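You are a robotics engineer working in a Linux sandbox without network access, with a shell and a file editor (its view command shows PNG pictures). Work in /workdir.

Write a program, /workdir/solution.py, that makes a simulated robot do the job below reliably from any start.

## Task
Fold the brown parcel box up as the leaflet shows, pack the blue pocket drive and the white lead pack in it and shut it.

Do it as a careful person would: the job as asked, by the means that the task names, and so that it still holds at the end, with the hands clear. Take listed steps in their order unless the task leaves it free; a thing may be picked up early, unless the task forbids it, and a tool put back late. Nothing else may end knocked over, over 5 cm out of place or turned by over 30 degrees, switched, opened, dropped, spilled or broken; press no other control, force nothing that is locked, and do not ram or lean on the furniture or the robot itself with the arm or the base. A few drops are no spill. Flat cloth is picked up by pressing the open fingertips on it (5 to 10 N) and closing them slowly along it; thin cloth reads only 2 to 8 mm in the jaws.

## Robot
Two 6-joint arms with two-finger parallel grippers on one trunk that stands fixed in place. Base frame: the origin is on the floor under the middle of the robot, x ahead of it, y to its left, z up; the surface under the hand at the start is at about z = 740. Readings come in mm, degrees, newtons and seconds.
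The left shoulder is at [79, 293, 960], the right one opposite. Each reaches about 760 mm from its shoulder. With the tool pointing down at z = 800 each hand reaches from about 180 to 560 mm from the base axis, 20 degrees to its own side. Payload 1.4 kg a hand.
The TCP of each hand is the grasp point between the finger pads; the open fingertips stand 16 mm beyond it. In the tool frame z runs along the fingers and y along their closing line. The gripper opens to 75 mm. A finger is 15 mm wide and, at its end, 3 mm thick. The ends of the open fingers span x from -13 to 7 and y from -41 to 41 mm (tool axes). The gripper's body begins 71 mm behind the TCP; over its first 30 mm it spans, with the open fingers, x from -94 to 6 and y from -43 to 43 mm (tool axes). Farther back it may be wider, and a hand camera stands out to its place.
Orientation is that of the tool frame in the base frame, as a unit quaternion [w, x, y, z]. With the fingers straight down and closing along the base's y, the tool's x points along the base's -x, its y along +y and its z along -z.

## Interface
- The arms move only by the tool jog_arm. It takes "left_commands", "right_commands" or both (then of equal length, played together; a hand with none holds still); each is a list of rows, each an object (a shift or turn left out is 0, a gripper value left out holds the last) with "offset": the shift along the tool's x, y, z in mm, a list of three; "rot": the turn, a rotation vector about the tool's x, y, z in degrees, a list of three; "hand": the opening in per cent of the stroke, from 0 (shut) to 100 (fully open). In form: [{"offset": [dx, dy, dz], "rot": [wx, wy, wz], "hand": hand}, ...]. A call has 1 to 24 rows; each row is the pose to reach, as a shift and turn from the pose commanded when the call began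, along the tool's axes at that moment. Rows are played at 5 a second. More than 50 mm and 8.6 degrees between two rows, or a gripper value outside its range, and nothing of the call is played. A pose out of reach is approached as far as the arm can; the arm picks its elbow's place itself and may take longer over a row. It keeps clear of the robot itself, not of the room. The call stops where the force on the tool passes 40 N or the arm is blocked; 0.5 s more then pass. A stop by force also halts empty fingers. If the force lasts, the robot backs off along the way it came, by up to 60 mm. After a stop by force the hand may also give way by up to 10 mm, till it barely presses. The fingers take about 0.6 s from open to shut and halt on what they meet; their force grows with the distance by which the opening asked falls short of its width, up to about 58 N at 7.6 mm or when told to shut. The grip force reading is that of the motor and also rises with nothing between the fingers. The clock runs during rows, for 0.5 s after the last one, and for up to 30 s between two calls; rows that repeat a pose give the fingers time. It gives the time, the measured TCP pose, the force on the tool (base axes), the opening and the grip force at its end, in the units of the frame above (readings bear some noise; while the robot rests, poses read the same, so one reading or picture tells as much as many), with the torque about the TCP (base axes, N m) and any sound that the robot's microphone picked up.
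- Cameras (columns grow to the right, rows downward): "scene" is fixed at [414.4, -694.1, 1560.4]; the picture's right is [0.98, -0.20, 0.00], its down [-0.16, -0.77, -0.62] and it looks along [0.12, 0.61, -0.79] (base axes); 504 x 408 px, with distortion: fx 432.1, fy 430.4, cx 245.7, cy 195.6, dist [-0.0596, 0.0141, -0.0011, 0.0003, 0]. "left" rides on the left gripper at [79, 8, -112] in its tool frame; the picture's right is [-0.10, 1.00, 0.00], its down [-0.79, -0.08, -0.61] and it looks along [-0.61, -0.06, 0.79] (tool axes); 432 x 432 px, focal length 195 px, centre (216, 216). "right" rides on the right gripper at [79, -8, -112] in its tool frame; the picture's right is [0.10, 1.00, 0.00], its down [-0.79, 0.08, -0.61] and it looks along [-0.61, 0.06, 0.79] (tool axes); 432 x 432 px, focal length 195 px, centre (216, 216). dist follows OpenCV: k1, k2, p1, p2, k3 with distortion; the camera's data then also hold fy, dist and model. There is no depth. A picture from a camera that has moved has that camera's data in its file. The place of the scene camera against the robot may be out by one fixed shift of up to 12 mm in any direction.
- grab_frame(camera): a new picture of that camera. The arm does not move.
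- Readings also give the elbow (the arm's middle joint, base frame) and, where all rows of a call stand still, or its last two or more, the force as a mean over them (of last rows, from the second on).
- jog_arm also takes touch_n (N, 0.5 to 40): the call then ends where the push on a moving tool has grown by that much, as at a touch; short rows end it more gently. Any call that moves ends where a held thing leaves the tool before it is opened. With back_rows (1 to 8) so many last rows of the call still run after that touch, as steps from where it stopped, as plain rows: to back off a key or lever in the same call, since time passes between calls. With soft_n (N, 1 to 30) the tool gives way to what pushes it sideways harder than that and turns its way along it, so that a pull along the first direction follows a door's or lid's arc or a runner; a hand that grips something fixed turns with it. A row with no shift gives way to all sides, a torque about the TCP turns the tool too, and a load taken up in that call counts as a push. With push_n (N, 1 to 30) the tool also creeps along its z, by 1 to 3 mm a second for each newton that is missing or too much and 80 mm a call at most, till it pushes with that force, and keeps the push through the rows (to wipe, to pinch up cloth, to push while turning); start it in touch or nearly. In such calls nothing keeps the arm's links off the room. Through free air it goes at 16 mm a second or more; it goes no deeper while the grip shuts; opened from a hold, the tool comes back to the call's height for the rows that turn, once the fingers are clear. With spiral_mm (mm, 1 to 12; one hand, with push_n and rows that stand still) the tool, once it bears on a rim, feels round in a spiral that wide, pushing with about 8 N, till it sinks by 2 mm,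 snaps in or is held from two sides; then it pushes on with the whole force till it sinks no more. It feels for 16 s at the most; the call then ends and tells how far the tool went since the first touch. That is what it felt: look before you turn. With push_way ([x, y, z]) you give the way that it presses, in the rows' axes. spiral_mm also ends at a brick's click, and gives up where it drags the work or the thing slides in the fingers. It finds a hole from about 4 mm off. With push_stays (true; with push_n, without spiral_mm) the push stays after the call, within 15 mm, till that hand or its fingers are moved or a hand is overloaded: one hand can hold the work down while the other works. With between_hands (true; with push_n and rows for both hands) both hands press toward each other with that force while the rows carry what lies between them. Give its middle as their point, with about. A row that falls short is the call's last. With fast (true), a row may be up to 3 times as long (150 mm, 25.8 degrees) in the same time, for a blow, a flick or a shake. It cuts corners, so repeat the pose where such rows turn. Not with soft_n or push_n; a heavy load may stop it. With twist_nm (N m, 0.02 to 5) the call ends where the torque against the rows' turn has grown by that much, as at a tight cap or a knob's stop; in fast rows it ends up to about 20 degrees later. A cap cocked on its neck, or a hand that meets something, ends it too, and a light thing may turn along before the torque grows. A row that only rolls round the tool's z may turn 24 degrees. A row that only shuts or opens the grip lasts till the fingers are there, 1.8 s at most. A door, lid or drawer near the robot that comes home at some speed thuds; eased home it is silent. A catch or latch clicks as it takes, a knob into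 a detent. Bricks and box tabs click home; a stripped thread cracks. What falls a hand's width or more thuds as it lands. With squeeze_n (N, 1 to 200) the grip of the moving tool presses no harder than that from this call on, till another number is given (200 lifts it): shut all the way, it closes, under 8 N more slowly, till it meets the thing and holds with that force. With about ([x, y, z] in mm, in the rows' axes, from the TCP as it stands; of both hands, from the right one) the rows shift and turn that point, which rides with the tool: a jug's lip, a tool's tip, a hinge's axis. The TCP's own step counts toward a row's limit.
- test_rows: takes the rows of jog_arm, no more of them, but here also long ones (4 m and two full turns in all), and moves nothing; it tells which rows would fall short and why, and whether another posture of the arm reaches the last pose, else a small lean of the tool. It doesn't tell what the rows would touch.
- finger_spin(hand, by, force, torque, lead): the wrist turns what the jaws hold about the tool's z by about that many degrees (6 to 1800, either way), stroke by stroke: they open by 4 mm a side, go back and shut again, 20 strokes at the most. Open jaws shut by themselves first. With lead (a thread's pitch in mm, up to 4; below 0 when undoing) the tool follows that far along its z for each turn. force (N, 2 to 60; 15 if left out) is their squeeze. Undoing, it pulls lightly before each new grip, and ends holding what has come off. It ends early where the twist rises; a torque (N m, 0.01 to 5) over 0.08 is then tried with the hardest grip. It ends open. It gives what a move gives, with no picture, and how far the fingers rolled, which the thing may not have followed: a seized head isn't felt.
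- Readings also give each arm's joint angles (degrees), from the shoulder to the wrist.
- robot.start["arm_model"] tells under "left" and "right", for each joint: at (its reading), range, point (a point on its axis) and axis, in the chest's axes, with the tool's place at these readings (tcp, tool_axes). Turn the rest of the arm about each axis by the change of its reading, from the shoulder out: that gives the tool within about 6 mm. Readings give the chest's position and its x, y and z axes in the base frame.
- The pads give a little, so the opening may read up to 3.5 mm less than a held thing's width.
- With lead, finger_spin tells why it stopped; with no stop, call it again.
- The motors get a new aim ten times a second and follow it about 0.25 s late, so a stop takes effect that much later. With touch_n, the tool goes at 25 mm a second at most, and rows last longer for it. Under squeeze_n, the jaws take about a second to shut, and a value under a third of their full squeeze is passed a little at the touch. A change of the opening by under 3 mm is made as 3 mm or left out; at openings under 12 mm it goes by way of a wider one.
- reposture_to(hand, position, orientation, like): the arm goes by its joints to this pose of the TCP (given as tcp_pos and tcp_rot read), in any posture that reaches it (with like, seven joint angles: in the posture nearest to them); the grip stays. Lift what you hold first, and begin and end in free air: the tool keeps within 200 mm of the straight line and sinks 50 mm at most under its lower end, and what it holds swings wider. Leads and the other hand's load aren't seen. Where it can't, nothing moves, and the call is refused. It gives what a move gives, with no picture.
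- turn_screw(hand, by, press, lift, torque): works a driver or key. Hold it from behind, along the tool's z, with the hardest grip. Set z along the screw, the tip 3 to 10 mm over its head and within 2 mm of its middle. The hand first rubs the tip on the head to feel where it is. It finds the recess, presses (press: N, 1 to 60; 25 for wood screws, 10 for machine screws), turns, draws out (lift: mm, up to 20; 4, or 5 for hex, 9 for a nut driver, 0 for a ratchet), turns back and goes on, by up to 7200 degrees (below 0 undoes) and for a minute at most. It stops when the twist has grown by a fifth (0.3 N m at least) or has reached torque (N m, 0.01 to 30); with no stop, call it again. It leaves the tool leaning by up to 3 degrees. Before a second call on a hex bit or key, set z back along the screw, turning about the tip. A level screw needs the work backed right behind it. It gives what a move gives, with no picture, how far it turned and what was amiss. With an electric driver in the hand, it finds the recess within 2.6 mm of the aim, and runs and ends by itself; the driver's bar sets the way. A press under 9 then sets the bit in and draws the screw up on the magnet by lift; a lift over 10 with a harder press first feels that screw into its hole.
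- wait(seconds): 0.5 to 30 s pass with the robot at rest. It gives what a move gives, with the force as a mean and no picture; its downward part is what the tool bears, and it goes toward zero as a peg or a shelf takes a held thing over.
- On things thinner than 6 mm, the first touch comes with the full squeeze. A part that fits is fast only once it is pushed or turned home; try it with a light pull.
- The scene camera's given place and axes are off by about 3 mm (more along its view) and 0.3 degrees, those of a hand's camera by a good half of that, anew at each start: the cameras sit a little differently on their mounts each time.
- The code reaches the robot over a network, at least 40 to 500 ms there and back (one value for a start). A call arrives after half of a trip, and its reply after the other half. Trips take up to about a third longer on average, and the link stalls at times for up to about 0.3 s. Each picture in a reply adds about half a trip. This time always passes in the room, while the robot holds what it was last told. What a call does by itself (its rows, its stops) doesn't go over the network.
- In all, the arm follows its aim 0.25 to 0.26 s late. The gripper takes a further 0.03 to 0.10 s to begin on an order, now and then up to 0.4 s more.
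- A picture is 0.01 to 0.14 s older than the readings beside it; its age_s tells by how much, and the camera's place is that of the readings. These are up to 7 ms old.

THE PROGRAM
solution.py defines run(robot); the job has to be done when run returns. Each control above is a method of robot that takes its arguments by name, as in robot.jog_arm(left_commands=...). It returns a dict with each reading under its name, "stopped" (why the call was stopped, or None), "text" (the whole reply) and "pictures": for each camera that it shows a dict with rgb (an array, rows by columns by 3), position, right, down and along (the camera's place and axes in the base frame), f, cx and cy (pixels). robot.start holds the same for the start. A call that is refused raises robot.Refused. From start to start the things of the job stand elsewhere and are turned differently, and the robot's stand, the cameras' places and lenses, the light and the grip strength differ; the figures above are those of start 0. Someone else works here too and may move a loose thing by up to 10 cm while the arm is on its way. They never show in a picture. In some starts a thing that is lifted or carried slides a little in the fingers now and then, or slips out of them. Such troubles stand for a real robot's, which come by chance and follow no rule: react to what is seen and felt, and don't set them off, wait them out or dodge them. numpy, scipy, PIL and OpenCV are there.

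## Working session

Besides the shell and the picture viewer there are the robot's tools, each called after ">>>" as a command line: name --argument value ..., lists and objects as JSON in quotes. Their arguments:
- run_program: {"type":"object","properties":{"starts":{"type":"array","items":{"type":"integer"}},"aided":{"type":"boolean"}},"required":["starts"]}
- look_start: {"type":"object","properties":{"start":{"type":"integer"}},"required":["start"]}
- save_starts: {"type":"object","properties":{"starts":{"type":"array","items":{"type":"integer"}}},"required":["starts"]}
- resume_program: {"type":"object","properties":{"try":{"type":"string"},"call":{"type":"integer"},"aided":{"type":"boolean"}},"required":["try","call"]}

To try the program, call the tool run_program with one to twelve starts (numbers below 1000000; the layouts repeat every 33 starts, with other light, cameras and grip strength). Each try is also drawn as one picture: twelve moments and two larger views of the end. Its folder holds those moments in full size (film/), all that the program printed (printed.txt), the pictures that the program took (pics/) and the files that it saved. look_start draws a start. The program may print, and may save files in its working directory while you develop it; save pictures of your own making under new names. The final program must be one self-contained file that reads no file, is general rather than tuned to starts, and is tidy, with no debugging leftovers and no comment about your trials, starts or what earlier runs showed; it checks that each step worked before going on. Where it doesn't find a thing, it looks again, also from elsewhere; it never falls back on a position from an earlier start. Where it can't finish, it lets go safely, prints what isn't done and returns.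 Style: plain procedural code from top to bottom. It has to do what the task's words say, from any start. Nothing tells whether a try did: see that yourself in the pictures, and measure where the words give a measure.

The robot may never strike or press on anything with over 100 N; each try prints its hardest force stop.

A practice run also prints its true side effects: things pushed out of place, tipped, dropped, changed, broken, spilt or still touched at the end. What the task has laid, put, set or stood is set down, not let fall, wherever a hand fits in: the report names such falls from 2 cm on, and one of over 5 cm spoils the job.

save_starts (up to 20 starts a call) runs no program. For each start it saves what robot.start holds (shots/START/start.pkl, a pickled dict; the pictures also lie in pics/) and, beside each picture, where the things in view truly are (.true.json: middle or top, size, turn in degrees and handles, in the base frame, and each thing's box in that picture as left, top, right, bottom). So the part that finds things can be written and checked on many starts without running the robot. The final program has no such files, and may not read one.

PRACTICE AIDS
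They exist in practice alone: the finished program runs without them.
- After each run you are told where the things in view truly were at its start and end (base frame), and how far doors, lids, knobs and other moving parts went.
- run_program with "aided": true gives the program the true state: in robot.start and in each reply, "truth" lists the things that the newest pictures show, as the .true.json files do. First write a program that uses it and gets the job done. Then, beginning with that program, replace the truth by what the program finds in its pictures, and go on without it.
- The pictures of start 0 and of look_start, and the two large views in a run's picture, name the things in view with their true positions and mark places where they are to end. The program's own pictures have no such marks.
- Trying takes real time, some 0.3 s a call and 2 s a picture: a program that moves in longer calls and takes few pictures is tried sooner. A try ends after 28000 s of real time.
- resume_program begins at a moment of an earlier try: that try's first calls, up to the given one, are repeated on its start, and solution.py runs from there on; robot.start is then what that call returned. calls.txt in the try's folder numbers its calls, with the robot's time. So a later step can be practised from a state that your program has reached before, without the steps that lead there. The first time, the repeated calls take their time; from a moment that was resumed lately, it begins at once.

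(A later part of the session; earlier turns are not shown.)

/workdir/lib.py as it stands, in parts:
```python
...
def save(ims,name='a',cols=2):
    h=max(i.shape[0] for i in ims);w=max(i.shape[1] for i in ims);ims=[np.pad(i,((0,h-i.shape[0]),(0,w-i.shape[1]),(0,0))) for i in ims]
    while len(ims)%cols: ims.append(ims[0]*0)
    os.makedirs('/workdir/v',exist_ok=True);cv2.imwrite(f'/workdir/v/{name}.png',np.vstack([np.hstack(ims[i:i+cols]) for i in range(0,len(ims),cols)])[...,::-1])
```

>>> run_program --starts '[210,212,214,216,218,219,220,222,223,225,228,230]'

```text
start 210: the program ran to its end; ended at 1048 s after 540 calls; force stops 0; side effects: none; picture: runs/096_start210/film.png
truly, at the start (base frame, mm): brown parcel box middle [481.0, -172.0, 741.0], turned -180.0 degrees; blue pocket drive middle [595.0, 264.0, 748.0], turned -133.0 degrees; brown parcel box inside top [481.0, -174.0, 743.0], turned -180.0 degrees; white lead pack middle [401.0, 112.0, 750.0], turned 152.0 degrees; brown parcel box right side middle [373.0, -173.0, 741.0], turned to 0.0 degrees (shut 90.0, open 0.0); brown parcel box right back ear middle [373.0, -278.0, 741.0], turned to 0.0 degrees (shut 90.0, open 0.0); brown parcel box right front ear middle [372.0, -65.0, 741.0], turned to -0.0 degrees (shut 90.0, open 0.0); brown parcel box back wall middle [482.0, -278.0, 741.0], turned to -0.0 degrees (shut 90.0, open 0.0); brown parcel box front wall middle [481.0, -66.0, 741.0], turned to -0.0 degrees (shut 90.0, open 0.0); brown parcel box wall top middle [481.0, -38.0, 741.0], turned to -0.0 degrees (shut 90.0, open 0.0); brown parcel box right lid wing middle [384.0, -383.0, 741.0], turned to 0.0 degrees (shut 90.0, open 0.0); brown parcel box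 inner wall middle [481.0, -10.0, 741.0], turned to 0.0 degrees (shut 90.0, open 0.0); brown parcel box left side middle [590.0, -171.0, 741.0], turned to 0.0 degrees (shut 90.0, open 0.0); brown parcel box lid middle [482.0, -379.0, 741.0], turned to 0.0 degrees (shut 90.0, open 0.0); brown parcel box left back ear middle [590.0, -277.0, 741.0], turned to 0.0 degrees (shut 90.0, open 0.0); brown parcel box left front ear middle [589.0, -64.0, 741.0], turned to -0.0 degrees (shut 90.0, open 0.0)
truly, at the end (base frame, mm): brown parcel box back wall middle [395.0, -189.0, 766.0], turned to 87.5 degrees (shut 90.0, open 0.0); brown parcel box right lid wing middle [317.0, -109.0, 770.0], turned to 88.8 degrees (shut 90.0, open 0.0); brown parcel box lid middle [397.0, -113.0, 789.0], turned to 93.8 degrees (shut 90.0, open 0.0); brown parcel box right side middle [313.0, -104.0, 766.0], turned to 89.4 degrees (shut 90.0, open 0.0); brown parcel box left side middle [481.0, -108.0, 766.0], turned to 89.4 degrees (shut 90.0, open 0.0); brown parcel box wall top middle [399.0, -27.0, 791.0], turned to 86.9 degrees (shut 90.0, open 0.0)
truly, parts that move: brown parcel box right side turns from 90 (shut) to 0 (open) degrees: 0 at the start, 0 to 134.5 on the way, 89.4 at the end; brown parcel box right back ear turns from 90 (shut) to 0 (open) degrees: 0 at the start, -1.3 to 172 on the way, 89.5 at the end; brown parcel box right front ear turns from 90 (shut) to 0 (open) degrees: -0 at the start, -1.3 to 172 on the way, 89.6 at the end; brown parcel box back wall turns from 90 (shut) to 0 (open) degrees: -0 at the start, -0.3 to 90.6 on the way, 87.5 at the end; brown parcel box front wall turns from 90 (shut) to 0 (open) degrees: -0 at the start, -0 to 92.4 on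 the way, 89.4 at the end; brown parcel box wall top turns from 90 (shut) to 0 (open) degrees: -0 at the start, -0.1 to 92.8 on the way, 86.9 at the end; brown parcel box right lid wing turns from 90 (shut) to 0 (open) degrees: 0 at the start, 0 to 136.7 on the way, 88.8 at the end; brown parcel box inner wall turns from 90 (shut) to 0 (open) degrees: 0 at the start, 0 to 110.6 on the way, 92.3 at the end
The box is folded, packed and shut.

start 212: the program ran to its end; ended at 1012 s after 467 calls; force stops 0; side effects: none; picture: runs/096_start212/film.png
truly, at the start (base frame, mm): brown parcel box middle [457.0, -96.0, 741.0], turned -170.0 degrees; blue pocket drive middle [451.0, 250.0, 748.0], turned 68.0 degrees; brown parcel box inside top [458.0, -97.0, 743.0], turned -170.0 degrees; white lead pack middle [300.0, 215.0, 750.0], turned -19.0 degrees; brown parcel box right lid wing middle [396.0, -320.0, 741.0], turned to 0.0 degrees (shut 90.0, open 0.0); brown parcel box right back ear middle [368.0, -218.0, 741.0], turned to 0.0 degrees (shut 90.0, open 0.0); brown parcel box lid flap middle [509.0, -395.0, 741.0], turned to 0.0 degrees (shut 90.0, open 0.0); brown parcel box lid middle [493.0, -300.0, 741.0], turned to 0.0 degrees (shut 90.0, open 0.0); brown parcel box back wall middle [475.0, -200.0, 741.0], turned to -0.0 degrees (shut 90.0, open 0.0); brown parcel box right side middle [350.0, -114.0, 741.0], turned to 0.0 degrees (shut 90.0, open 0.0); brown parcel box left lid wing middle [590.0, -286.0, 741.0], turned to 0.0 degrees (shut 90.0, open 0.0)
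truly, at the end (base frame, mm): brown parcel box back wall middle [371.0, -173.0, 766.0], turned to 87.5 degrees (shut 90.0, open 0.0); brown parcel box lid middle [372.0, -98.0, 791.0], turned to 92.3 degrees (shut 90.0, open 0.0); brown parcel box right lid wing middle [293.0, -94.0, 772.0], turned to 90.5 degrees (shut 90.0, open 0.0); brown parcel box right side middle [288.0, -90.0, 766.0], turned to 89.4 degrees (shut 90.0, open 0.0); brown parcel box left side middle [457.0, -92.0, 766.0], turned to 89.4 degrees (shut 90.0, open 0.0); ring binder middle [728.0, 360.0, 899.0], turned -90.0 degrees; brown parcel box wall top middle [373.0, -12.0, 791.0], turned to 88.3 degrees (shut 90.0, open 0.0); brown parcel box front wall middle [373.0, -9.0, 766.0], turned to 89.4 degrees (shut 90.0, open 0.0); ring binder middle [731.0, 275.0, 899.0], turned -90.0 degrees; brown parcel box lid flap middle [373.0, -20.0, 771.0], turned to 87.3 degrees (shut 90.0, open 0.0)
truly, parts that move: brown parcel box right lid wing turns from 90 (shut) to 0 (open) degrees: 0 at the start, 0 to 132.6 on the way, 90.5 at the end; brown parcel box right back ear turns from 90 (shut) to 0 (open) degrees: 0 at the start, -1.3 to 171.8 on the way, 90.5 at the end; brown parcel box lid flap turns from 90 (shut) to 0 (open) degrees: 0 at the start, 0 to 138.4 on the way, 87.3 at the end; brown parcel box lid turns from 90 (shut) to 0 (open) degrees: 0 at the start, -0.3 to 92.3 on the way, 92.3 at the end; brown parcel box back wall turns from 90 (shut) to 0 (open) degrees: -0 at the start, -0.3 to 90.6 on the way, 87.5 at the end; brown parcel box right side turns from 90 (shut) to 0 (open) degrees: 0 at the start, 0 to 127.5 on the way, 89.4 at the end; brown parcel box left lid wing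 turns from 90 (shut) to 0 (open) degrees: 0 at the start, 0 to 126.8 on the way, 90.7 at the end; brown parcel box inner wall turns from 90 (shut) to 0 (open) degrees: 0 at the start, 0 to 111 on the way, 90.9 at the end
The box is folded, packed and shut.

start 214: the program ran to its end; ended at 1551 s after 697 calls; force stops 2, the hardest at 52 N; side effects: none; picture: runs/096_start214/film.png
truly, at the start (base frame, mm): brown parcel box middle [525.0, -115.0, 741.0], turned 171.0 degrees; blue pocket drive middle [685.0, 164.0, 748.0], turned -99.0 degrees; brown parcel box inside top [524.0, -116.0, 743.0], turned 171.0 degrees; white lead pack middle [571.0, 231.0, 750.0], turned 83.0 degrees; brown parcel box right back ear middle [401.0, -202.0, 741.0], turned to 0.0 degrees (shut 90.0, open 0.0); brown parcel box right side middle [417.0, -97.0, 741.0], turned to 0.0 degrees (shut 90.0, open 0.0); brown parcel box right lid wing middle [394.0, -307.0, 741.0], turned to 0.0 degrees (shut 90.0, open 0.0); brown parcel box right front ear middle [434.0, 9.0, 741.0], turned to -0.0 degrees (shut 90.0, open 0.0); brown parcel box back wall middle [508.0, -219.0, 741.0], turned to -0.0 degrees (shut 90.0, open 0.0); brown parcel box lid middle [492.0, -319.0, 741.0], turned to 0.0 degrees (shut 90.0, open 0.0); brown parcel box front wall middle [541.0, -10.0, 741.0], turned to -0.0 degrees (shut 90.0, open 0.0); brown parcel box wall top middle [546.0, 18.0, 741.0], turned to -0.0 degrees (shut 90.0, open 0.0); brown parcel box inner wall middle [550.0, 45.0, 741.0], turned to 0.0 degrees (shut 90.0, open 0.0); brown parcel box left back ear middle [615.0, -236.0, 741.0], turned to 0.0 degrees (shut 90.0, open 0.0); brown parcel box lid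 flap middle [477.0, -414.0, 741.0], turned to 0.0 degrees (shut 90.0, open 0.0); brown parcel box left side middle [632.0, -132.0, 741.0], turned to 0.0 degrees (shut 90.0, open 0.0)
truly, at the end (base frame, mm): brown parcel box wall top middle [474.0, 91.0, 791.0], turned to 87.8 degrees (shut 90.0, open 0.0); brown parcel box front wall middle [474.0, 95.0, 766.0], turned to 89.4 degrees (shut 90.0, open 0.0); brown parcel box lid flap middle [474.0, 83.0, 767.0], turned to 86.0 degrees (shut 90.0, open 0.0); brown parcel box right side middle [390.0, 13.0, 766.0], turned to 89.9 degrees (shut 90.0, open 0.0); brown parcel box right lid wing middle [395.0, 9.0, 770.0], turned to 90.7 degrees (shut 90.0, open 0.0); brown parcel box lid middle [474.0, 6.0, 789.0], turned to 93.7 degrees (shut 90.0, open 0.0)
truly, parts that move: brown parcel box right back ear turns from 90 (shut) to 0 (open) degrees: 0 at the start, -0.4 to 171.8 on the way, 89.9 at the end; brown parcel box right side turns from 90 (shut) to 0 (open) degrees: 0 at the start, 0 to 134.2 on the way, 89.9 at the end; brown parcel box right lid wing turns from 90 (shut) to 0 (open) degrees: 0 at the start, 0 to 132.1 on the way, 90.7 at the end; brown parcel box right front ear turns from 90 (shut) to 0 (open) degrees: -0 at the start, -0.4 to 171.5 on the way, 89.6 at the end; brown parcel box back wall turns from 90 (shut) to 0 (open) degrees: -0 at the start, -0.3 to 90.5 on the way, 87.5 at the end; brown parcel box lid turns from 90 (shut) to 0 (open) degrees: 0 at the start, -0.4 to 93.7 on the way, 93.7 at the end; brown parcel box front wall turns from 90 (shut) to 0 (open) degrees: -0 at the start, -0 to 97.8 on the way, 89.4 at the end; brown parcel box wall top turns from 90 (shut) to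 0 (open) degrees: -0 at the start, -0.1 to 88.1 on the way, 87.8 at the end
Locking the front wall: stopped in row 14 (left hand): the force on the tool passed its limit at 46 N (the readings are from after the stop); the commanded pose is now the measured one.
The box is folded, packed and shut.

start 216: the program ran to its end; ended at 1231 s after 626 calls; force stops 0; side effects: none; picture: runs/096_start216/film.png
truly, at the start (base frame, mm): brown parcel box middle [501.0, -174.0, 741.0], turned 179.0 degrees; blue pocket drive middle [547.0, 110.0, 748.0], turned -161.0 degrees; brown parcel box inside top [501.0, -176.0, 743.0], turned 179.0 degrees; white lead pack middle [339.0, 83.0, 750.0], turned -26.0 degrees; brown parcel box right side middle [393.0, -172.0, 741.0], turned to 0.0 degrees (shut 90.0, open 0.0); brown parcel box right back ear middle [391.0, -278.0, 741.0], turned to 0.0 degrees (shut 90.0, open 0.0); brown parcel box right front ear middle [395.0, -65.0, 741.0], turned to -0.0 degrees (shut 90.0, open 0.0); brown parcel box back wall middle [500.0, -280.0, 741.0], turned to -0.0 degrees (shut 90.0, open 0.0); brown parcel box front wall middle [503.0, -68.0, 741.0], turned to -0.0 degrees (shut 90.0, open 0.0); brown parcel box right lid wing middle [399.0, -383.0, 741.0], turned to 0.0 degrees (shut 90.0, open 0.0); brown parcel box wall top middle [504.0, -40.0, 741.0], turned to -0.0 degrees (shut 90.0, open 0.0); brown parcel box inner wall middle [504.0, -12.0, 741.0], turned to 0.0 degrees (shut 90.0, open 0.0); brown parcel box lid middle [498.0, -381.0, 741.0], turned to 0.0 degrees (shut 90.0, open 0.0); brown parcel box left side middle [610.0, -176.0, 741.0], turned to 0.0 degrees (shut 90.0, open 0.0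); brown parcel box left back ear middle [608.0, -282.0, 741.0], turned to 0.0 degrees (shut 90.0, open 0.0); brown parcel box left front ear middle [612.0, -69.0, 741.0], turned to -0.0 degrees (shut 90.0, open 0.0)
truly, at the end (base frame, mm): brown parcel box back wall middle [377.0, -143.0, 766.0], turned to 87.5 degrees (shut 90.0, open 0.0); brown parcel box wall top middle [370.0, 18.0, 791.0], turned to 89.9 degrees (shut 90.0, open 0.0); brown parcel box lid middle [374.0, -67.0, 791.0], turned to 92.4 degrees (shut 90.0, open 0.0); brown parcel box right lid wing middle [294.0, -67.0, 772.0], turned to 89.9 degrees (shut 90.0, open 0.0); brown parcel box front wall middle [370.0, 22.0, 766.0], turned to 89.4 degrees (shut 90.0, open 0.0); brown parcel box right side middle [290.0, -64.0, 766.0], turned to 89.7 degrees (shut 90.0, open 0.0); brown parcel box inner wall middle [371.0, 14.0, 766.0], turned to 89.3 degrees (shut 90.0, open 0.0); brown parcel box lid flap middle [371.0, 10.0, 771.0], turned to 87.2 degrees (shut 90.0, open 0.0)
truly, parts that move: brown parcel box right side turns from 90 (shut) to 0 (open) degrees: 0 at the start, 0 to 135.3 on the way, 89.7 at the end; brown parcel box right back ear turns from 90 (shut) to 0 (open) degrees: 0 at the start, -1.4 to 171.5 on the way, 90.2 at the end; brown parcel box right front ear turns from 90 (shut) to 0 (open) degrees: -0 at the start, -1.4 to 172 on the way, 89.6 at the end; brown parcel box back wall turns from 90 (shut) to 0 (open) degrees: -0 at the start, -1.6 to 90.5 on the way, 87.5 at the end; brown parcel box front wall turns from 90 (shut) to 0 (open) degrees: -0 at the start, -0 to 93.3 on the way, 89.4 at the end; brown parcel box right lid wing turns from 90 (shut) to 0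 (open) degrees: 0 at the start, 0 to 139.2 on the way, 89.9 at the end; brown parcel box wall top turns from 90 (shut) to 0 (open) degrees: -0 at the start, -0 to 93.4 on the way, 89.9 at the end; brown parcel box inner wall turns from 90 (shut) to 0 (open) degrees: 0 at the start, 0 to 111.4 on the way, 89.3 at the end
Packing the lead pack: the lead pack was no longer under the fingers.
The box is folded, packed and shut.

start 218: the program ran to its end; ended at 1386 s after 600 calls; force stops 2, the hardest at 40 N; side effects: none; picture: runs/096_start218/film.png
truly, at the start (base frame, mm): brown parcel box middle [347.0, -20.0, 741.0], turned -170.0 degrees; blue pocket drive middle [370.0, 213.0, 748.0], turned 14.0 degrees; brown parcel box inside top [347.0, -22.0, 743.0], turned -170.0 degrees; white lead pack middle [261.0, 299.0, 750.0], turned 100.0 degrees; brown parcel box lid flap middle [401.0, -319.0, 741.0], turned to 0.0 degrees (shut 90.0, open 0.0); brown parcel box right lid wing middle [287.0, -244.0, 741.0], turned to 0.0 degrees (shut 90.0, open 0.0); brown parcel box lid middle [384.0, -224.0, 741.0], turned to 0.0 degrees (shut 90.0, open 0.0); brown parcel box inner wall middle [319.0, 139.0, 741.0], turned to 0.0 degrees (shut 90.0, open 0.0); brown parcel box wall top middle [323.0, 112.0, 741.0], turned to -0.0 degrees (shut 90.0, open 0.0); brown parcel box left lid wing middle [481.0, -210.0, 741.0], turned to 0.0 degrees (shut 90.0, open 0.0); brown parcel box front wall middle [328.0, 85.0, 741.0], turned to -0.0 degrees (shut 90.0, open 0.0); brown parcel box right front ear middle [221.0, 67.0, 741.0], turned to -0.0 degrees (shut 90.0, open 0.0); brown parcel box left front ear middle [435.0, 105.0, 741.0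], turned to -0.0 degrees (shut 90.0, open 0.0); brown parcel box back wall middle [366.0, -125.0, 741.0], turned to -0.0 degrees (shut 90.0, open 0.0); brown parcel box right back ear middle [259.0, -143.0, 741.0], turned to 0.0 degrees (shut 90.0, open 0.0); leaflet middle [615.0, -140.0, 873.0], turned -94.0 degrees
truly, at the end (base frame, mm): brown parcel box inside top [377.0, -4.0, 743.0], turned -174.0 degrees; brown parcel box wall top middle [368.0, 76.0, 791.0], turned to 89.3 degrees (shut 90.0, open 0.0); brown parcel box front wall middle [368.0, 79.0, 766.0], turned to 89.4 degrees (shut 90.0, open 0.0); brown parcel box inner wall middle [369.0, 72.0, 766.0], turned to 89.9 degrees (shut 90.0, open 0.0); brown parcel box lid flap middle [369.0, 68.0, 769.0], turned to 86.7 degrees (shut 90.0, open 0.0); brown parcel box back wall middle [385.0, -84.0, 766.0], turned to 87.5 degrees (shut 90.0, open 0.0); brown parcel box lid middle [377.0, -9.0, 790.0], turned to 93.0 degrees (shut 90.0, open 0.0); brown parcel box right side middle [293.0, -11.0, 766.0], turned to 90.1 degrees (shut 90.0, open 0.0); brown parcel box right lid wing middle [298.0, -14.0, 771.0], turned to 90.6 degrees (shut 90.0, open 0.0); ring binder middle [731.0, 375.0, 899.0], turned -90.0 degrees; ring binder middle [728.0, 460.0, 899.0], turned -90.0 degrees; brown parcel box left side middle [460.0, 7.0, 766.0], turned to 89.5 degrees (shut 90.0, open 0.0)
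truly, parts that move: brown parcel box lid flap turns from 90 (shut) to 0 (open) degrees: 0 at the start, 0 to 135.9 on the way, 86.7 at the end; brown parcel box right lid wing turns from 90 (shut) to 0 (open) degrees: 0 at the start, 0 to 140.4 on the way, 90.6 at the end; brown parcel box lid turns from 90 (shut) to 0 (open) degrees: 0 at the start, -0.2 to 93 on the way, 93 at the end; brown parcel box inner wall turns from 90 (shut) to 0 (open) degrees: 0 at the start, 0 to 111.4 on the way, 89.9 at the end; brown parcel box wall top turns from 90 (shut) to 0 (open) degrees: -0 at the start, -0.1 to 91.2 on the way, 89.3 at the end; brown parcel box left lid wing turns from 90 (shut) to 0 (open) degrees: 0 at the start, 0 to 135.3 on the way, 90.2 at the end; brown parcel box front wall turns from 90 (shut) to 0 (open) degrees: -0 at the start, -0 to 94.4 on the way, 89.4 at the end; brown parcel box right front ear turns from 90 (shut) to 0 (open) degrees: -0 at the start, -1.1 to 172 on the way, 89.6 at the end
Setting the pocket drive aside: stopped in row 9 (left hand): the held thing left the tool; the commanded pose is now the measured one.
Folding the side+: stopped in row 7 (left hand): the force on the tool passed its limit at 40 N (the readings are from after the stop); the commanded pose is now the measured one.
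The box is folded, packed and shut.

start 219: the program ran to its end; ended at 1134 s after 540 calls; force stops 0; side effects: none; picture: runs/096_start219/film.png
truly, at the start (base frame, mm): brown parcel box middle [362.0, -195.0, 741.0], turned -169.0 degrees; blue pocket drive middle [573.0, 36.0, 748.0], turned -12.0 degrees; brown parcel box inside top [363.0, -197.0, 743.0], turned -169.0 degrees; white lead pack middle [435.0, 114.0, 750.0], turned 129.0 degrees; brown parcel box right side middle [256.0, -216.0, 741.0], turned to 0.0 degrees (shut 90.0, open 0.0); brown parcel box back wall middle [383.0, -300.0, 741.0], turned to -0.0 degrees (shut 90.0, open 0.0); brown parcel box right back ear middle [276.0, -320.0, 741.0], turned to 0.0 degrees (shut 90.0, open 0.0); brown parcel box front wall middle [342.0, -91.0, 741.0], turned to -0.0 degrees (shut 90.0, open 0.0); brown parcel box right front ear middle [235.0, -111.0, 741.0], turned to -0.0 degrees (shut 90.0, open 0.0); brown parcel box left side middle [469.0, -174.0, 741.0], turned to 0.0 degrees (shut 90.0, open 0.0); brown parcel box wall top middle [336.0, -64.0, 741.0], turned to -0.0 degrees (shut 90.0, open 0.0); brown parcel box left back ear middle [489.0, -278.0, 741.0], turned to 0.0 degrees (shut 90.0, open 0.0); brown parcel box lid middle [402.0, -399.0, 741.0], turned to 0.0 degrees (shut 90.0, open 0.0); brown parcel box inner wall middle [331.0, -37.0, 741.0], turned to 0.0 degrees (shut 90.0, open 0.0); brown parcel box right lid wing middle [306.0, -421.0, 741.0], turned to 0.0 degrees (shut 90.0, open 0.0); brown parcel box left front ear middle [448.0, -69.0, 741.0], turned to -0.0 degrees (shut 90.0, open 0.0)
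truly, at the end (base frame, mm): brown parcel box back wall middle [391.0, -159.0, 766.0], turned to 88.3 degrees (shut 90.0, open 0.0); brown parcel box lid middle [389.0, -83.0, 789.0], turned to 93.0 degrees (shut 90.0, open 0.0); brown parcel box right lid wing middle [310.0, -82.0, 770.0], turned to 90.4 degrees (shut 90.0, open 0.0); brown parcel box right side middle [305.0, -78.0, 766.0], turned to 89.4 degrees (shut 90.0, open 0.0); leaflet middle [672.0, -264.0, 873.0], turned -96.0 degrees; brown parcel box wall top middle [388.0, 2.0, 791.0], turned to 88.3 degrees (shut 90.0, open 0.0); brown parcel box front wall middle [388.0, 5.0, 766.0], turned to 89.4 degrees (shut 90.0, open 0.0); brown parcel box lid flap middle [388.0, -6.0, 767.0], turned to 86.9 degrees (shut 90.0, open 0.0); brown parcel box left side middle [473.0, -75.0, 766.0], turned to 89.4 degrees (shut 90.0, open 0.0); ring binder middle [728.0, 260.0, 899.0], turned -90.0 degrees
truly, parts that move: brown parcel box right side turns from 90 (shut) to 0 (open) degrees: 0 at the start, 0 to 134.6 on the way, 89.4 at the end; brown parcel box back wall turns from 90 (shut) to 0 (open) degrees: -0 at the start, -0.4 to 90.5 on the way, 88.3 at the end; brown parcel box right back ear turns from 90 (shut) to 0 (open) degrees: 0 at the start, -1 to 172 on the way, 89.5 at the end; brown parcel box front wall turns from 90 (shut) to 0 (open) degrees: -0 at the start, -0 to 93.4 on the way, 89.4 at the end; brown parcel box right front ear turns from 90 (shut) to 0 (open) degrees: -0 at the start, -1 to 172 on the way, 89.6 at the end; brown parcel box left side turns from 90 (shut) to 0 (open) degrees: 0 at the start, 0 to 134.2 on the way, 89.4 at the end; brown parcel box wall top turns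 from 90 (shut) to 0 (open) degrees: -0 at the start, -0.1 to 92.8 on the way, 88.3 at the end; brown parcel box left back ear turns from 90 (shut) to 0 (open) degrees: 0 at the start, -0.4 to 172 on the way, 89.5 at the end
Packing the lead pack: the lead pack was no longer under the fingers.
The box is folded, packed and shut.

start 220: the program ran to its end; ended at 1447 s after 649 calls; force stops 0; side effects: none; picture: runs/096_start220/film.png
truly, at the start (base frame, mm): brown parcel box middle [479.0, -118.0, 741.0], turned -150.0 degrees; blue pocket drive middle [664.0, 227.0, 748.0], turned -12.0 degrees; brown parcel box inside top [479.0, -120.0, 743.0], turned -150.0 degrees; white lead pack middle [643.0, 78.0, 750.0], turned -112.0 degrees; brown parcel box right side middle [384.0, -172.0, 741.0], turned to 0.0 degrees (shut 90.0, open 0.0); brown parcel box right front ear middle [331.0, -79.0, 741.0], turned to -0.0 degrees (shut 90.0, open 0.0); brown parcel box right back ear middle [437.0, -264.0, 741.0], turned to 0.0 degrees (shut 90.0, open 0.0); brown parcel box inner wall middle [398.0, 22.0, 741.0], turned to 0.0 degrees (shut 90.0, open 0.0); brown parcel box front wall middle [426.0, -26.0, 741.0], turned to -0.0 degrees (shut 90.0, open 0.0); brown parcel box back wall middle [531.0, -210.0, 741.0], turned to -0.0 degrees (shut 90.0, open 0.0); brown parcel box wall top middle [412.0, -2.0, 741.0], turned to -0.0 degrees (shut 90.0, open 0.0); brown parcel box left front ear middle [519.0, 29.0, 741.0], turned to -0.0 degrees (shut 90.0, open 0.0); brown parcel box right lid wing middle [498.0, -350.0, 741.0], turned to 0.0 degrees (shut 90.0, open 0.0); brown parcel box left side middle [573.0, -64.0, 741.0],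 turned to 0.0 degrees (shut 90.0, open 0.0); brown parcel box lid middle [582.0, -298.0, 741.0], turned to 0.0 degrees (shut 90.0, open 0.0); brown parcel box left back ear middle [625.0, -156.0, 741.0], turned to 0.0 degrees (shut 90.0, open 0.0)
truly, at the end (base frame, mm): brown parcel box back wall middle [439.0, -140.0, 766.0], turned to 87.5 degrees (shut 90.0, open 0.0); brown parcel box wall top middle [440.0, 21.0, 791.0], turned to 88.9 degrees (shut 90.0, open 0.0); brown parcel box front wall middle [440.0, 24.0, 766.0], turned to 89.4 degrees (shut 90.0, open 0.0); brown parcel box lid flap middle [440.0, 13.0, 769.0], turned to 86.7 degrees (shut 90.0, open 0.0); brown parcel box right side middle [355.0, -57.0, 766.0], turned to 90.0 degrees (shut 90.0, open 0.0); brown parcel box lid middle [439.0, -65.0, 790.0], turned to 93.0 degrees (shut 90.0, open 0.0)
truly, parts that move: brown parcel box right side turns from 90 (shut) to 0 (open) degrees: 0 at the start, 0 to 125.8 on the way, 90 at the end; brown parcel box right front ear turns from 90 (shut) to 0 (open) degrees: -0 at the start, -0.8 to 172 on the way, 89.6 at the end; brown parcel box right back ear turns from 90 (shut) to 0 (open) degrees: 0 at the start, -0.8 to 172 on the way, 90 at the end; brown parcel box inner wall turns from 90 (shut) to 0 (open) degrees: 0 at the start, 0 to 111.5 on the way, 90.3 at the end; brown parcel box front wall turns from 90 (shut) to 0 (open) degrees: -0 at the start, -0 to 93.3 on the way, 89.4 at the end; brown parcel box back wall turns from 90 (shut) to 0 (open) degrees: -0 at the start, -1.5 to 90.5 on the way, 87.5 at the end; brown parcel box wall top turns from 90 (shut) to 0 (open) degrees: -0 at the start, -0.1 to 93.4 on the way, 88.9 at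 the end; brown parcel box left front ear turns from 90 (shut) to 0 (open) degrees: -0 at the start, -1.2 to 172 on the way, 89.6 at the end
Packing the lead pack: the lead pack was no longer under the fingers.
The box is folded, packed and shut.

start 222: the program ran to its end; ended at 1120 s after 496 calls; force stops 1, the hardest at 40 N; side effects: none; picture: runs/096_start222/film.png
truly, at the start (base frame, mm): brown parcel box middle [478.0, -90.0, 741.0], turned 146.0 degrees; blue pocket drive middle [496.0, 194.0, 748.0], turned -133.0 degrees; brown parcel box inside top [477.0, -91.0, 743.0], turned 146.0 degrees; white lead pack middle [371.0, 123.0, 750.0], turned -102.0 degrees; brown parcel box lid flap middle [307.0, -340.0, 741.0], turned to 0.0 degrees (shut 90.0, open 0.0); brown parcel box left lid wing middle [440.0, -319.0, 741.0], turned to 0.0 degrees (shut 90.0, open 0.0); brown parcel box lid middle [361.0, -261.0, 741.0], turned to 0.0 degrees (shut 90.0, open 0.0); brown parcel box right lid wing middle [278.0, -208.0, 741.0], turned to 0.0 degrees (shut 90.0, open 0.0); brown parcel box left back ear middle [508.0, -238.0, 741.0], turned to 0.0 degrees (shut 90.0, open 0.0); brown parcel box back wall middle [418.0, -177.0, 741.0], turned to -0.0 degrees (shut 90.0, open 0.0); brown parcel box right back ear middle [329.0, -116.0, 741.0], turned to 0.0 degrees (shut 90.0, open 0.0)
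truly, at the end (base frame, mm): brown parcel box back wall middle [393.0, -166.0, 766.0], turned to 87.6 degrees (shut 90.0, open 0.0); brown parcel box right lid wing middle [313.0, -88.0, 772.0], turned to 89.9 degrees (shut 90.0, open 0.0); brown parcel box lid middle [392.0, -91.0, 791.0], turned to 92.2 degrees (shut 90.0, open 0.0); brown parcel box right side middle [308.0, -84.0, 766.0], turned to 89.4 degrees (shut 90.0, open 0.0); brown parcel box wall top middle [392.0, -5.0, 791.0], turned to 87.5 degrees (shut 90.0, open 0.0); brown parcel box front wall middle [392.0, -2.0, 766.0], turned to 89.4 degrees (shut 90.0, open 0.0); brown parcel box left side middle [477.0, -83.0, 766.0], turned to 89.4 degrees (shut 90.0, open 0.0); brown parcel box lid flap middle [392.0, -13.0, 771.0], turned to 87.4 degrees (shut 90.0, open 0.0)
truly, parts that move: brown parcel box lid flap turns from 90 (shut) to 0 (open) degrees: 0 at the start, 0 to 132.9 on the way, 87.4 at the end; brown parcel box left lid wing turns from 90 (shut) to 0 (open) degrees: 0 at the start, 0 to 132.8 on the way, 91 at the end; brown parcel box lid turns from 90 (shut) to 0 (open) degrees: 0 at the start, -0.2 to 92.2 on the way, 92.2 at the end; brown parcel box right lid wing turns from 90 (shut) to 0 (open) degrees: 0 at the start, 0 to 130.5 on the way, 89.9 at the end; brown parcel box left back ear turns from 90 (shut) to 0 (open) degrees: 0 at the start, -0.8 to 172 on the way, 90.8 at the end; brown parcel box back wall turns from 90 (shut) to 0 (open) degrees: -0 at the start, -0.8 to 90.6 on the way, 87.6 at the end; brown parcel box right back ear turns from 90 (shut) to 0 (open) degrees: 0 at the start, -1.1 to 170.6 on the way, 90.8 at the end; brown parcel box right front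 ear turns from 90 (shut) to 0 (open) degrees: -0 at the start, -1.1 to 171.9 on the way, 89.6 at the end
Folding the side+: stopped in row 4 (right hand): the force on the tool passed its limit at 40 N (the readings are from after the stop); the commanded pose is now the measured one.
The box is folded, packed and shut.

start 223: the program ran to its end; ended at 1359 s after 578 calls; force stops 0; side effects: none; picture: runs/096_start223/film.png
truly, at the start (base frame, mm): brown parcel box middle [512.0, -196.0, 741.0], turned 180.0 degrees; blue pocket drive middle [536.0, 103.0, 748.0], turned 95.0 degrees; brown parcel box inside top [512.0, -198.0, 743.0], turned 180.0 degrees; white lead pack middle [426.0, 194.0, 750.0], turned -101.0 degrees; brown parcel box right lid wing middle [412.0, -406.0, 741.0], turned to 0.0 degrees (shut 90.0, open 0.0); brown parcel box lid flap middle [510.0, -500.0, 741.0], turned to 0.0 degrees (shut 90.0, open 0.0); brown parcel box lid middle [511.0, -403.0, 741.0], turned to 0.0 degrees (shut 90.0, open 0.0); brown parcel box right back ear middle [403.0, -301.0, 741.0], turned to 0.0 degrees (shut 90.0, open 0.0); brown parcel box back wall middle [511.0, -302.0, 741.0], turned to -0.0 degrees (shut 90.0, open 0.0); brown parcel box left lid wing middle [609.0, -407.0, 741.0], turned to 0.0 degrees (shut 90.0, open 0.0); brown parcel box right side middle [403.0, -196.0, 741.0], turned to 0.0 degrees (shut 90.0, open 0.0)
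truly, at the end (base frame, mm): brown parcel box back wall middle [439.0, -135.0, 766.0], turned to 87.5 degrees (shut 90.0, open 0.0); brown parcel box wall top middle [438.0, 26.0, 791.0], turned to 84.7 degrees (shut 90.0, open 0.0); brown parcel box front wall middle [438.0, 30.0, 766.0], turned to 89.4 degrees (shut 90.0, open 0.0); brown parcel box lid flap middle [438.0, 18.0, 769.0], turned to 86.8 degrees (shut 90.0, open 0.0); brown parcel box right lid wing middle [359.0, -57.0, 771.0], turned to 90.5 degrees (shut 90.0, open 0.0); brown parcel box right side middle [354.0, -53.0, 766.0], turned to 90.1 degrees (shut 90.0, open 0.0); brown parcel box lid middle [438.0, -59.0, 790.0], turned to 92.9 degrees (shut 90.0, open 0.0)
truly, parts that move: brown parcel box right lid wing turns from 90 (shut) to 0 (open) degrees: 0 at the start, 0 to 133.3 on the way, 90.5 at the end; brown parcel box lid flap turns from 90 (shut) to 0 (open) degrees: 0 at the start, 0 to 132.1 on the way, 86.8 at the end; brown parcel box lid turns from 90 (shut) to 0 (open) degrees: 0 at the start, -0.3 to 92.9 on the way, 92.9 at the end; brown parcel box right back ear turns from 90 (shut) to 0 (open) degrees: 0 at the start, -2.7 to 171.1 on the way, 90.5 at the end; brown parcel box back wall turns from 90 (shut) to 0 (open) degrees: -0 at the start, -0.6 to 90.6 on the way, 87.5 at the end; brown parcel box left lid wing turns from 90 (shut) to 0 (open) degrees: 0 at the start, 0 to 137.4 on the way, 91.4 at the end; brown parcel box right side turns from 90 (shut) to 0 (open) degrees: 0 at the start, 0 to 136.3 on the way, 90.1 at the end; brown parcel box left back ear turns from 90 (shut) to 0 (open) degrees: 0 at the start, -1.3 to 172 on the way, 90.4 at the end
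The box is folded, packed and shut.

start 225: the program ran to its end; ended at 1060 s after 512 calls; force stops 1, the hardest at 40 N; side effects: none; picture: runs/096_start225/film.png
truly, at the start (base frame, mm): brown parcel box middle [493.0, -227.0, 741.0], turned 173.0 degrees; blue pocket drive middle [614.0, 74.0, 748.0], turned -64.0 degrees; brown parcel box inside top [493.0, -229.0, 743.0], turned 173.0 degrees; white lead pack middle [349.0, 182.0, 750.0], turned 155.0 degrees; brown parcel box right side middle [385.0, -214.0, 741.0], turned to 0.0 degrees (shut 90.0, open 0.0); brown parcel box right front ear middle [398.0, -107.0, 741.0], turned to -0.0 degrees (shut 90.0, open 0.0); brown parcel box right back ear middle [372.0, -319.0, 741.0], turned to 0.0 degrees (shut 90.0, open 0.0); brown parcel box front wall middle [506.0, -122.0, 741.0], turned to -0.0 degrees (shut 90.0, open 0.0); brown parcel box wall top middle [509.0, -94.0, 741.0], turned to -0.0 degrees (shut 90.0, open 0.0); brown parcel box inner wall middle [513.0, -67.0, 741.0], turned to 0.0 degrees (shut 90.0, open 0.0); brown parcel box back wall middle [480.0, -333.0, 741.0], turned to -0.0 degrees (shut 90.0, open 0.0); brown parcel box right lid wing middle [369.0, -424.0, 741.0], turned to 0.0 degrees (shut 90.0, open 0.0); brown parcel box left side middle [601.0, -241.0, 741.0], turned to 0.0 degrees (shut 90.0, open 0.0); brown parcel box left front ear middle [614.0, -134.0, 741.0], turned to -0.0 degrees (shut 90.0, open 0.0); brown parcel box lid middle [467.0, -433.0, 741.0], turned to 0.0 degrees (shut 90.0, open 0.0); brown parcel box left back ear middle [587.0, -346.0, 741.0], turned to 0.0 degrees (shut 90.0, open 0.0)
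truly, at the end (base frame, mm): brown parcel box back wall middle [379.0, -171.0, 766.0], turned to 87.4 degrees (shut 90.0, open 0.0); brown parcel box lid middle [387.0, -96.0, 791.0], turned to 91.9 degrees (shut 90.0, open 0.0); brown parcel box right side middle [304.0, -80.0, 766.0], turned to 89.8 degrees (shut 90.0, open 0.0); brown parcel box left side middle [471.0, -98.0, 766.0], turned to 89.4 degrees (shut 90.0, open 0.0); brown parcel box wall top middle [396.0, -11.0, 791.0], turned to 87.1 degrees (shut 90.0, open 0.0); brown parcel box front wall middle [396.0, -8.0, 766.0], turned to 89.4 degrees (shut 90.0, open 0.0); brown parcel box lid flap middle [395.0, -19.0, 772.0], turned to 87.7 degrees (shut 90.0, open 0.0)
truly, parts that move: brown parcel box right side turns from 90 (shut) to 0 (open) degrees: 0 at the start, 0 to 135 on the way, 89.8 at the end; brown parcel box right front ear turns from 90 (shut) to 0 (open) degrees: -0 at the start, -1.3 to 172 on the way, 89.6 at the end; brown parcel box right back ear turns from 90 (shut) to 0 (open) degrees: 0 at the start, -1.4 to 172 on the way, 89.4 at the end; brown parcel box front wall turns from 90 (shut) to 0 (open) degrees: -0 at the start, -0 to 92.7 on the way, 89.4 at the end; brown parcel box wall top turns from 90 (shut) to 0 (open) degrees: -0 at the start, -0.1 to 92.2 on the way, 87.1 at the end; brown parcel box inner wall turns from 90 (shut) to 0 (open) degrees: 0 at the start, -0.1 to 111 on the way, 92.1 at the end; brown parcel box back wall turns from 90 (shut) to 0 (open) degrees: -0 at the start, -0.8 to 90.5 on the way, 87.4 at the end; brown parcel box right lid wing turns from 90 (shut) to 0 (open) degrees: 0 at the start, 0 to 137.5 on the way, 90.9 at the end
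Folding the side-: stopped in row 12 (right hand): the force on the tool passed its limit at 40 N (the readings are from after the stop); the commanded pose is now the measured one.
The box is folded, packed and shut.

start 228: the program ran to its end; ended at 1187 s after 567 calls; force stops 1, the hardest at 40 N; side effects: none; picture: runs/096_start228/film.png
truly, at the start (base frame, mm): brown parcel box middle [364.0, -170.0, 741.0], turned 172.0 degrees; blue pocket drive middle [512.0, 75.0, 748.0], turned -79.0 degrees; brown parcel box inside top [364.0, -172.0, 743.0], turned 172.0 degrees; white lead pack middle [417.0, 129.0, 750.0], turned 95.0 degrees; brown parcel box back wall middle [350.0, -275.0, 741.0], turned to -0.0 degrees (shut 90.0, open 0.0); brown parcel box right back ear middle [242.0, -260.0, 741.0], turned to 0.0 degrees (shut 90.0, open 0.0); brown parcel box right side middle [257.0, -155.0, 741.0], turned to 0.0 degrees (shut 90.0, open 0.0); brown parcel box lid middle [336.0, -375.0, 741.0], turned to 0.0 degrees (shut 90.0, open 0.0); brown parcel box left back ear middle [457.0, -290.0, 741.0], turned to 0.0 degrees (shut 90.0, open 0.0); brown parcel box left side middle [472.0, -185.0, 741.0], turned to 0.0 degrees (shut 90.0, open 0.0); brown parcel box right lid wing middle [238.0, -365.0, 741.0], turned to 0.0 degrees (shut 90.0, open 0.0); brown parcel box front wall middle [379.0, -65.0, 741.0], turned to -0.0 degrees (shut 90.0, open 0.0); brown parcel box right front ear middle [272.0, -48.0, 741.0], turned to -0.0 degrees (shut 90.0, open 0.0); brown parcel box wall top middle [383.0, -37.0, 741.0], turned to -0.0 degrees (shut 90.0, open 0.0); leaflet middle [609.0, -225.0, 873.0], turned -92.0 degrees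; brown parcel box left lid wing middle [433.0, -392.0, 741.0], turned to 0.0 degrees (shut 90.0, open 0.0)
truly, at the end (base frame, mm): brown parcel box wall top middle [367.0, 64.0, 791.0], turned to 89.5 degrees (shut 90.0, open 0.0); brown parcel box front wall middle [366.0, 67.0, 766.0], turned to 89.4 degrees (shut 90.0, open 0.0); brown parcel box inner wall middle [367.0, 60.0, 766.0], turned to 89.6 degrees (shut 90.0, open 0.0); brown parcel box lid flap middle [368.0, 56.0, 770.0], turned to 87.1 degrees (shut 90.0, open 0.0); brown parcel box right back ear middle [326.0, -97.0, 766.0], turned to 90.4 degrees (shut 90.0, open 0.0); leaflet middle [609.0, -225.0, 873.0], turned -92.0 degrees; brown parcel box back wall middle [383.0, -96.0, 766.0], turned to 87.5 degrees (shut 90.0, open 0.0); ring binder middle [728.0, 310.0, 899.0], turned -90.0 degrees; brown parcel box lid middle [375.0, -21.0, 790.0], turned to 92.5 degrees (shut 90.0, open 0.0); brown parcel box right side middle [291.0, -23.0, 766.0], turned to 89.9 degrees (shut 90.0, open 0.0); brown parcel box right lid wing middle [296.0, -26.0, 772.0], turned to 90.3 degrees (shut 90.0, open 0.0)
truly, parts that move: brown parcel box back wall turns from 90 (shut) to 0 (open) degrees: -0 at the start, -0.6 to 90.6 on the way, 87.5 at the end; brown parcel box right back ear turns from 90 (shut) to 0 (open) degrees: 0 at the start, -1.1 to 171.9 on the way, 90.4 at the end; brown parcel box right side turns from 90 (shut) to 0 (open) degrees: 0 at the start, 0 to 134.3 on the way, 89.9 at the end; brown parcel box lid turns from 90 (shut) to 0 (open) degrees: 0 at the start, -0.2 to 92.5 on the way, 92.5 at the end; brown parcel box left back ear turns from 90 (shut) to 0 (open) degrees: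 0 at the start, -2.5 to 172 on the way, 90.3 at the end; brown parcel box left side turns from 90 (shut) to 0 (open) degrees: 0 at the start, 0 to 137.5 on the way, 89.3 at the end; brown parcel box right lid wing turns from 90 (shut) to 0 (open) degrees: 0 at the start, 0 to 133.8 on the way, 90.3 at the end; brown parcel box front wall turns from 90 (shut) to 0 (open) degrees: -0 at the start, -0 to 93.3 on the way, 89.4 at the end
Folding the side+: stopped in row 5 (left hand): the force on the tool passed its limit at 40 N (the readings are from after the stop); the commanded pose is now the measured one.
The box is folded, packed and shut.

start 230: the program ran to its end; ended at 1008 s after 513 calls; force stops 2, the hardest at 40 N; side effects: none; picture: runs/096_start230/film.png
truly, at the start (base frame, mm): brown parcel box middle [420.0, -70.0, 741.0], turned 153.0 degrees; blue pocket drive middle [505.0, 234.0, 748.0], turned 83.0 degrees; brown parcel box inside top [419.0, -72.0, 743.0], turned 153.0 degrees; white lead pack middle [402.0, 276.0, 750.0], turned -105.0 degrees; brown parcel box lid flap middle [280.0, -340.0, 741.0], turned to 0.0 degrees (shut 90.0, open 0.0); brown parcel box lid middle [324.0, -254.0, 741.0], turned to -0.0 degrees (shut 90.0, open 0.0); brown parcel box left lid wing middle [410.0, -302.0, 741.0], turned to 0.0 degrees (shut 90.0, open 0.0); brown parcel box right lid wing middle [236.0, -211.0, 741.0], turned to 0.0 degrees (shut 90.0, open 0.0); brown parcel box back wall middle [371.0, -164.0, 741.0], turned to -0.0 degrees (shut 90.0, open 0.0); brown parcel box left back ear middle [467.0, -214.0, 741.0], turned to 0.0 degrees (shut 90.0, open 0.0); brown parcel box right back ear middle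 [275.0, -114.0, 741.0], turned to 0.0 degrees (shut 90.0, open 0.0)
truly, at the end (base frame, mm): brown parcel box back wall middle [398.0, -167.0, 766.0], turned to 87.6 degrees (shut 90.0, open 0.0); brown parcel box lid middle [400.0, -91.0, 789.0], turned to 93.5 degrees (shut 90.0, open 0.0); brown parcel box right side middle [316.0, -82.0, 766.0], turned to 89.4 degrees (shut 90.0, open 0.0); brown parcel box wall top middle [403.0, -5.0, 791.0], turned to 87.7 degrees (shut 90.0, open 0.0); brown parcel box left side middle [485.0, -86.0, 766.0], turned to 89.4 degrees (shut 90.0, open 0.0); brown parcel box front wall middle [403.0, -2.0, 766.0], turned to 89.4 degrees (shut 90.0, open 0.0)
truly, parts that move: brown parcel box lid flap turns from 90 (shut) to 0 (open) degrees: 0 at the start, 0 to 110.6 on the way, 86.2 at the end; brown parcel box lid turns from 90 (shut) to 0 (open) degrees: -0 at the start, -0.2 to 93.5 on the way, 93.5 at the end; brown parcel box left lid wing turns from 90 (shut) to 0 (open) degrees: 0 at the start, 0 to 125 on the way, 89.6 at the end; brown parcel box right lid wing turns from 90 (shut) to 0 (open) degrees: 0 at the start, 0 to 137 on the way, 90.1 at the end; brown parcel box back wall turns from 90 (shut) to 0 (open) degrees: -0 at the start, -0.4 to 90.6 on the way, 87.6 at the end; brown parcel box left back ear turns from 90 (shut) to 0 (open) degrees: 0 at the start, -2.9 to 172 on the way, 89.4 at the end; brown parcel box right back ear turns from 90 (shut) to 0 (open) degrees: 0 at the start, -1.2 to 172 on the way, 89.4 at the end; brown parcel box right front ear turns from 90 (shut) to 0 (open) degrees: -0 at the start, -1.1 to 172 on the way, 89.6 at the end
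Folding the side-: stopped in row 11 (right hand): the force on the tool passed its limit at 40 N (the readings are from after the stop); the commanded pose is now the measured one.
Folding the side+: stopped in row 6 (right hand): the force on the tool passed its limit at 40 N (the readings are from after the stop); the commanded pose is now the measured one.
The box is folded, packed and shut.
```

```bash
cd /workdir; python3 - <<'E'
from PIL import Image, ImageDraw
import glob, numpy as np
ss=[210,212,214,216,218,219,220,222,223,225,228,230]
W=220
M=Image.new('RGB',(9*W,4*W))
for k,s in enumerate(ss):
    fs=sorted(glob.glob(f'runs/096_start{s}/pics/*.png'))
    def blue(f):
        a=np.asarray(Image.open(f).convert('RGB')).astype(int)
        return ((a[...,2]>a[...,1]+25)&(a[...,2]>a[...,0]+40)).sum()
    cand=[f for f in fs[-9:-2] if blue(f)>150]
    end=sorted(glob.glob(f'runs/096_start{s}/film/11_*.png'))[0]
    for j,f in enumerate([cand[-1] if cand else fs[-4], fs[-2], end]):
        im=Image.open(f).convert('RGB')
        im=(im.crop((86,60,346,320)) if j<2 else im).resize((W,W)); ImageDraw.Draw(im).text((5,5),f'{s} {f.split("/")[-1]}',fill=(255,255,0))
        M.paste(im,(((k%3)*3+j)*W,(k//3)*W))
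M.save('/tmp/hand096.png')
# left-hand pictures during packing in the three tries with an alarm
W=200
M=Image.new('RGB',(10*W,6*W))
for r,s in enumerate((216,219,220)):
    fs=[f for f in sorted(glob.glob(f'runs/096_start{s}/pics/*.png')) if 'left' in f]
    def white(f):
        a=np.asarray(Image.open(f).convert('RGB')).astype(int)[100:300,130:300]
        return (a.min(2)>170).sum()
    fs=fs[-26:-6]
    for j,f in enumerate(fs):
        im=Image.open(f).convert('RGB').crop((66,40,366,340)).resize((W,W)); ImageDraw.Draw(im).text((5,5),f'{s} {f.split("/")[-1]}',fill=(255,255,0))
        M.paste(im,((j%10)*W,(2*r+j//10)*W))
M.save('/tmp/alarm096.png')
E
cmp solution.py /tmp/final_095.py && echo same
```

```text
same
```

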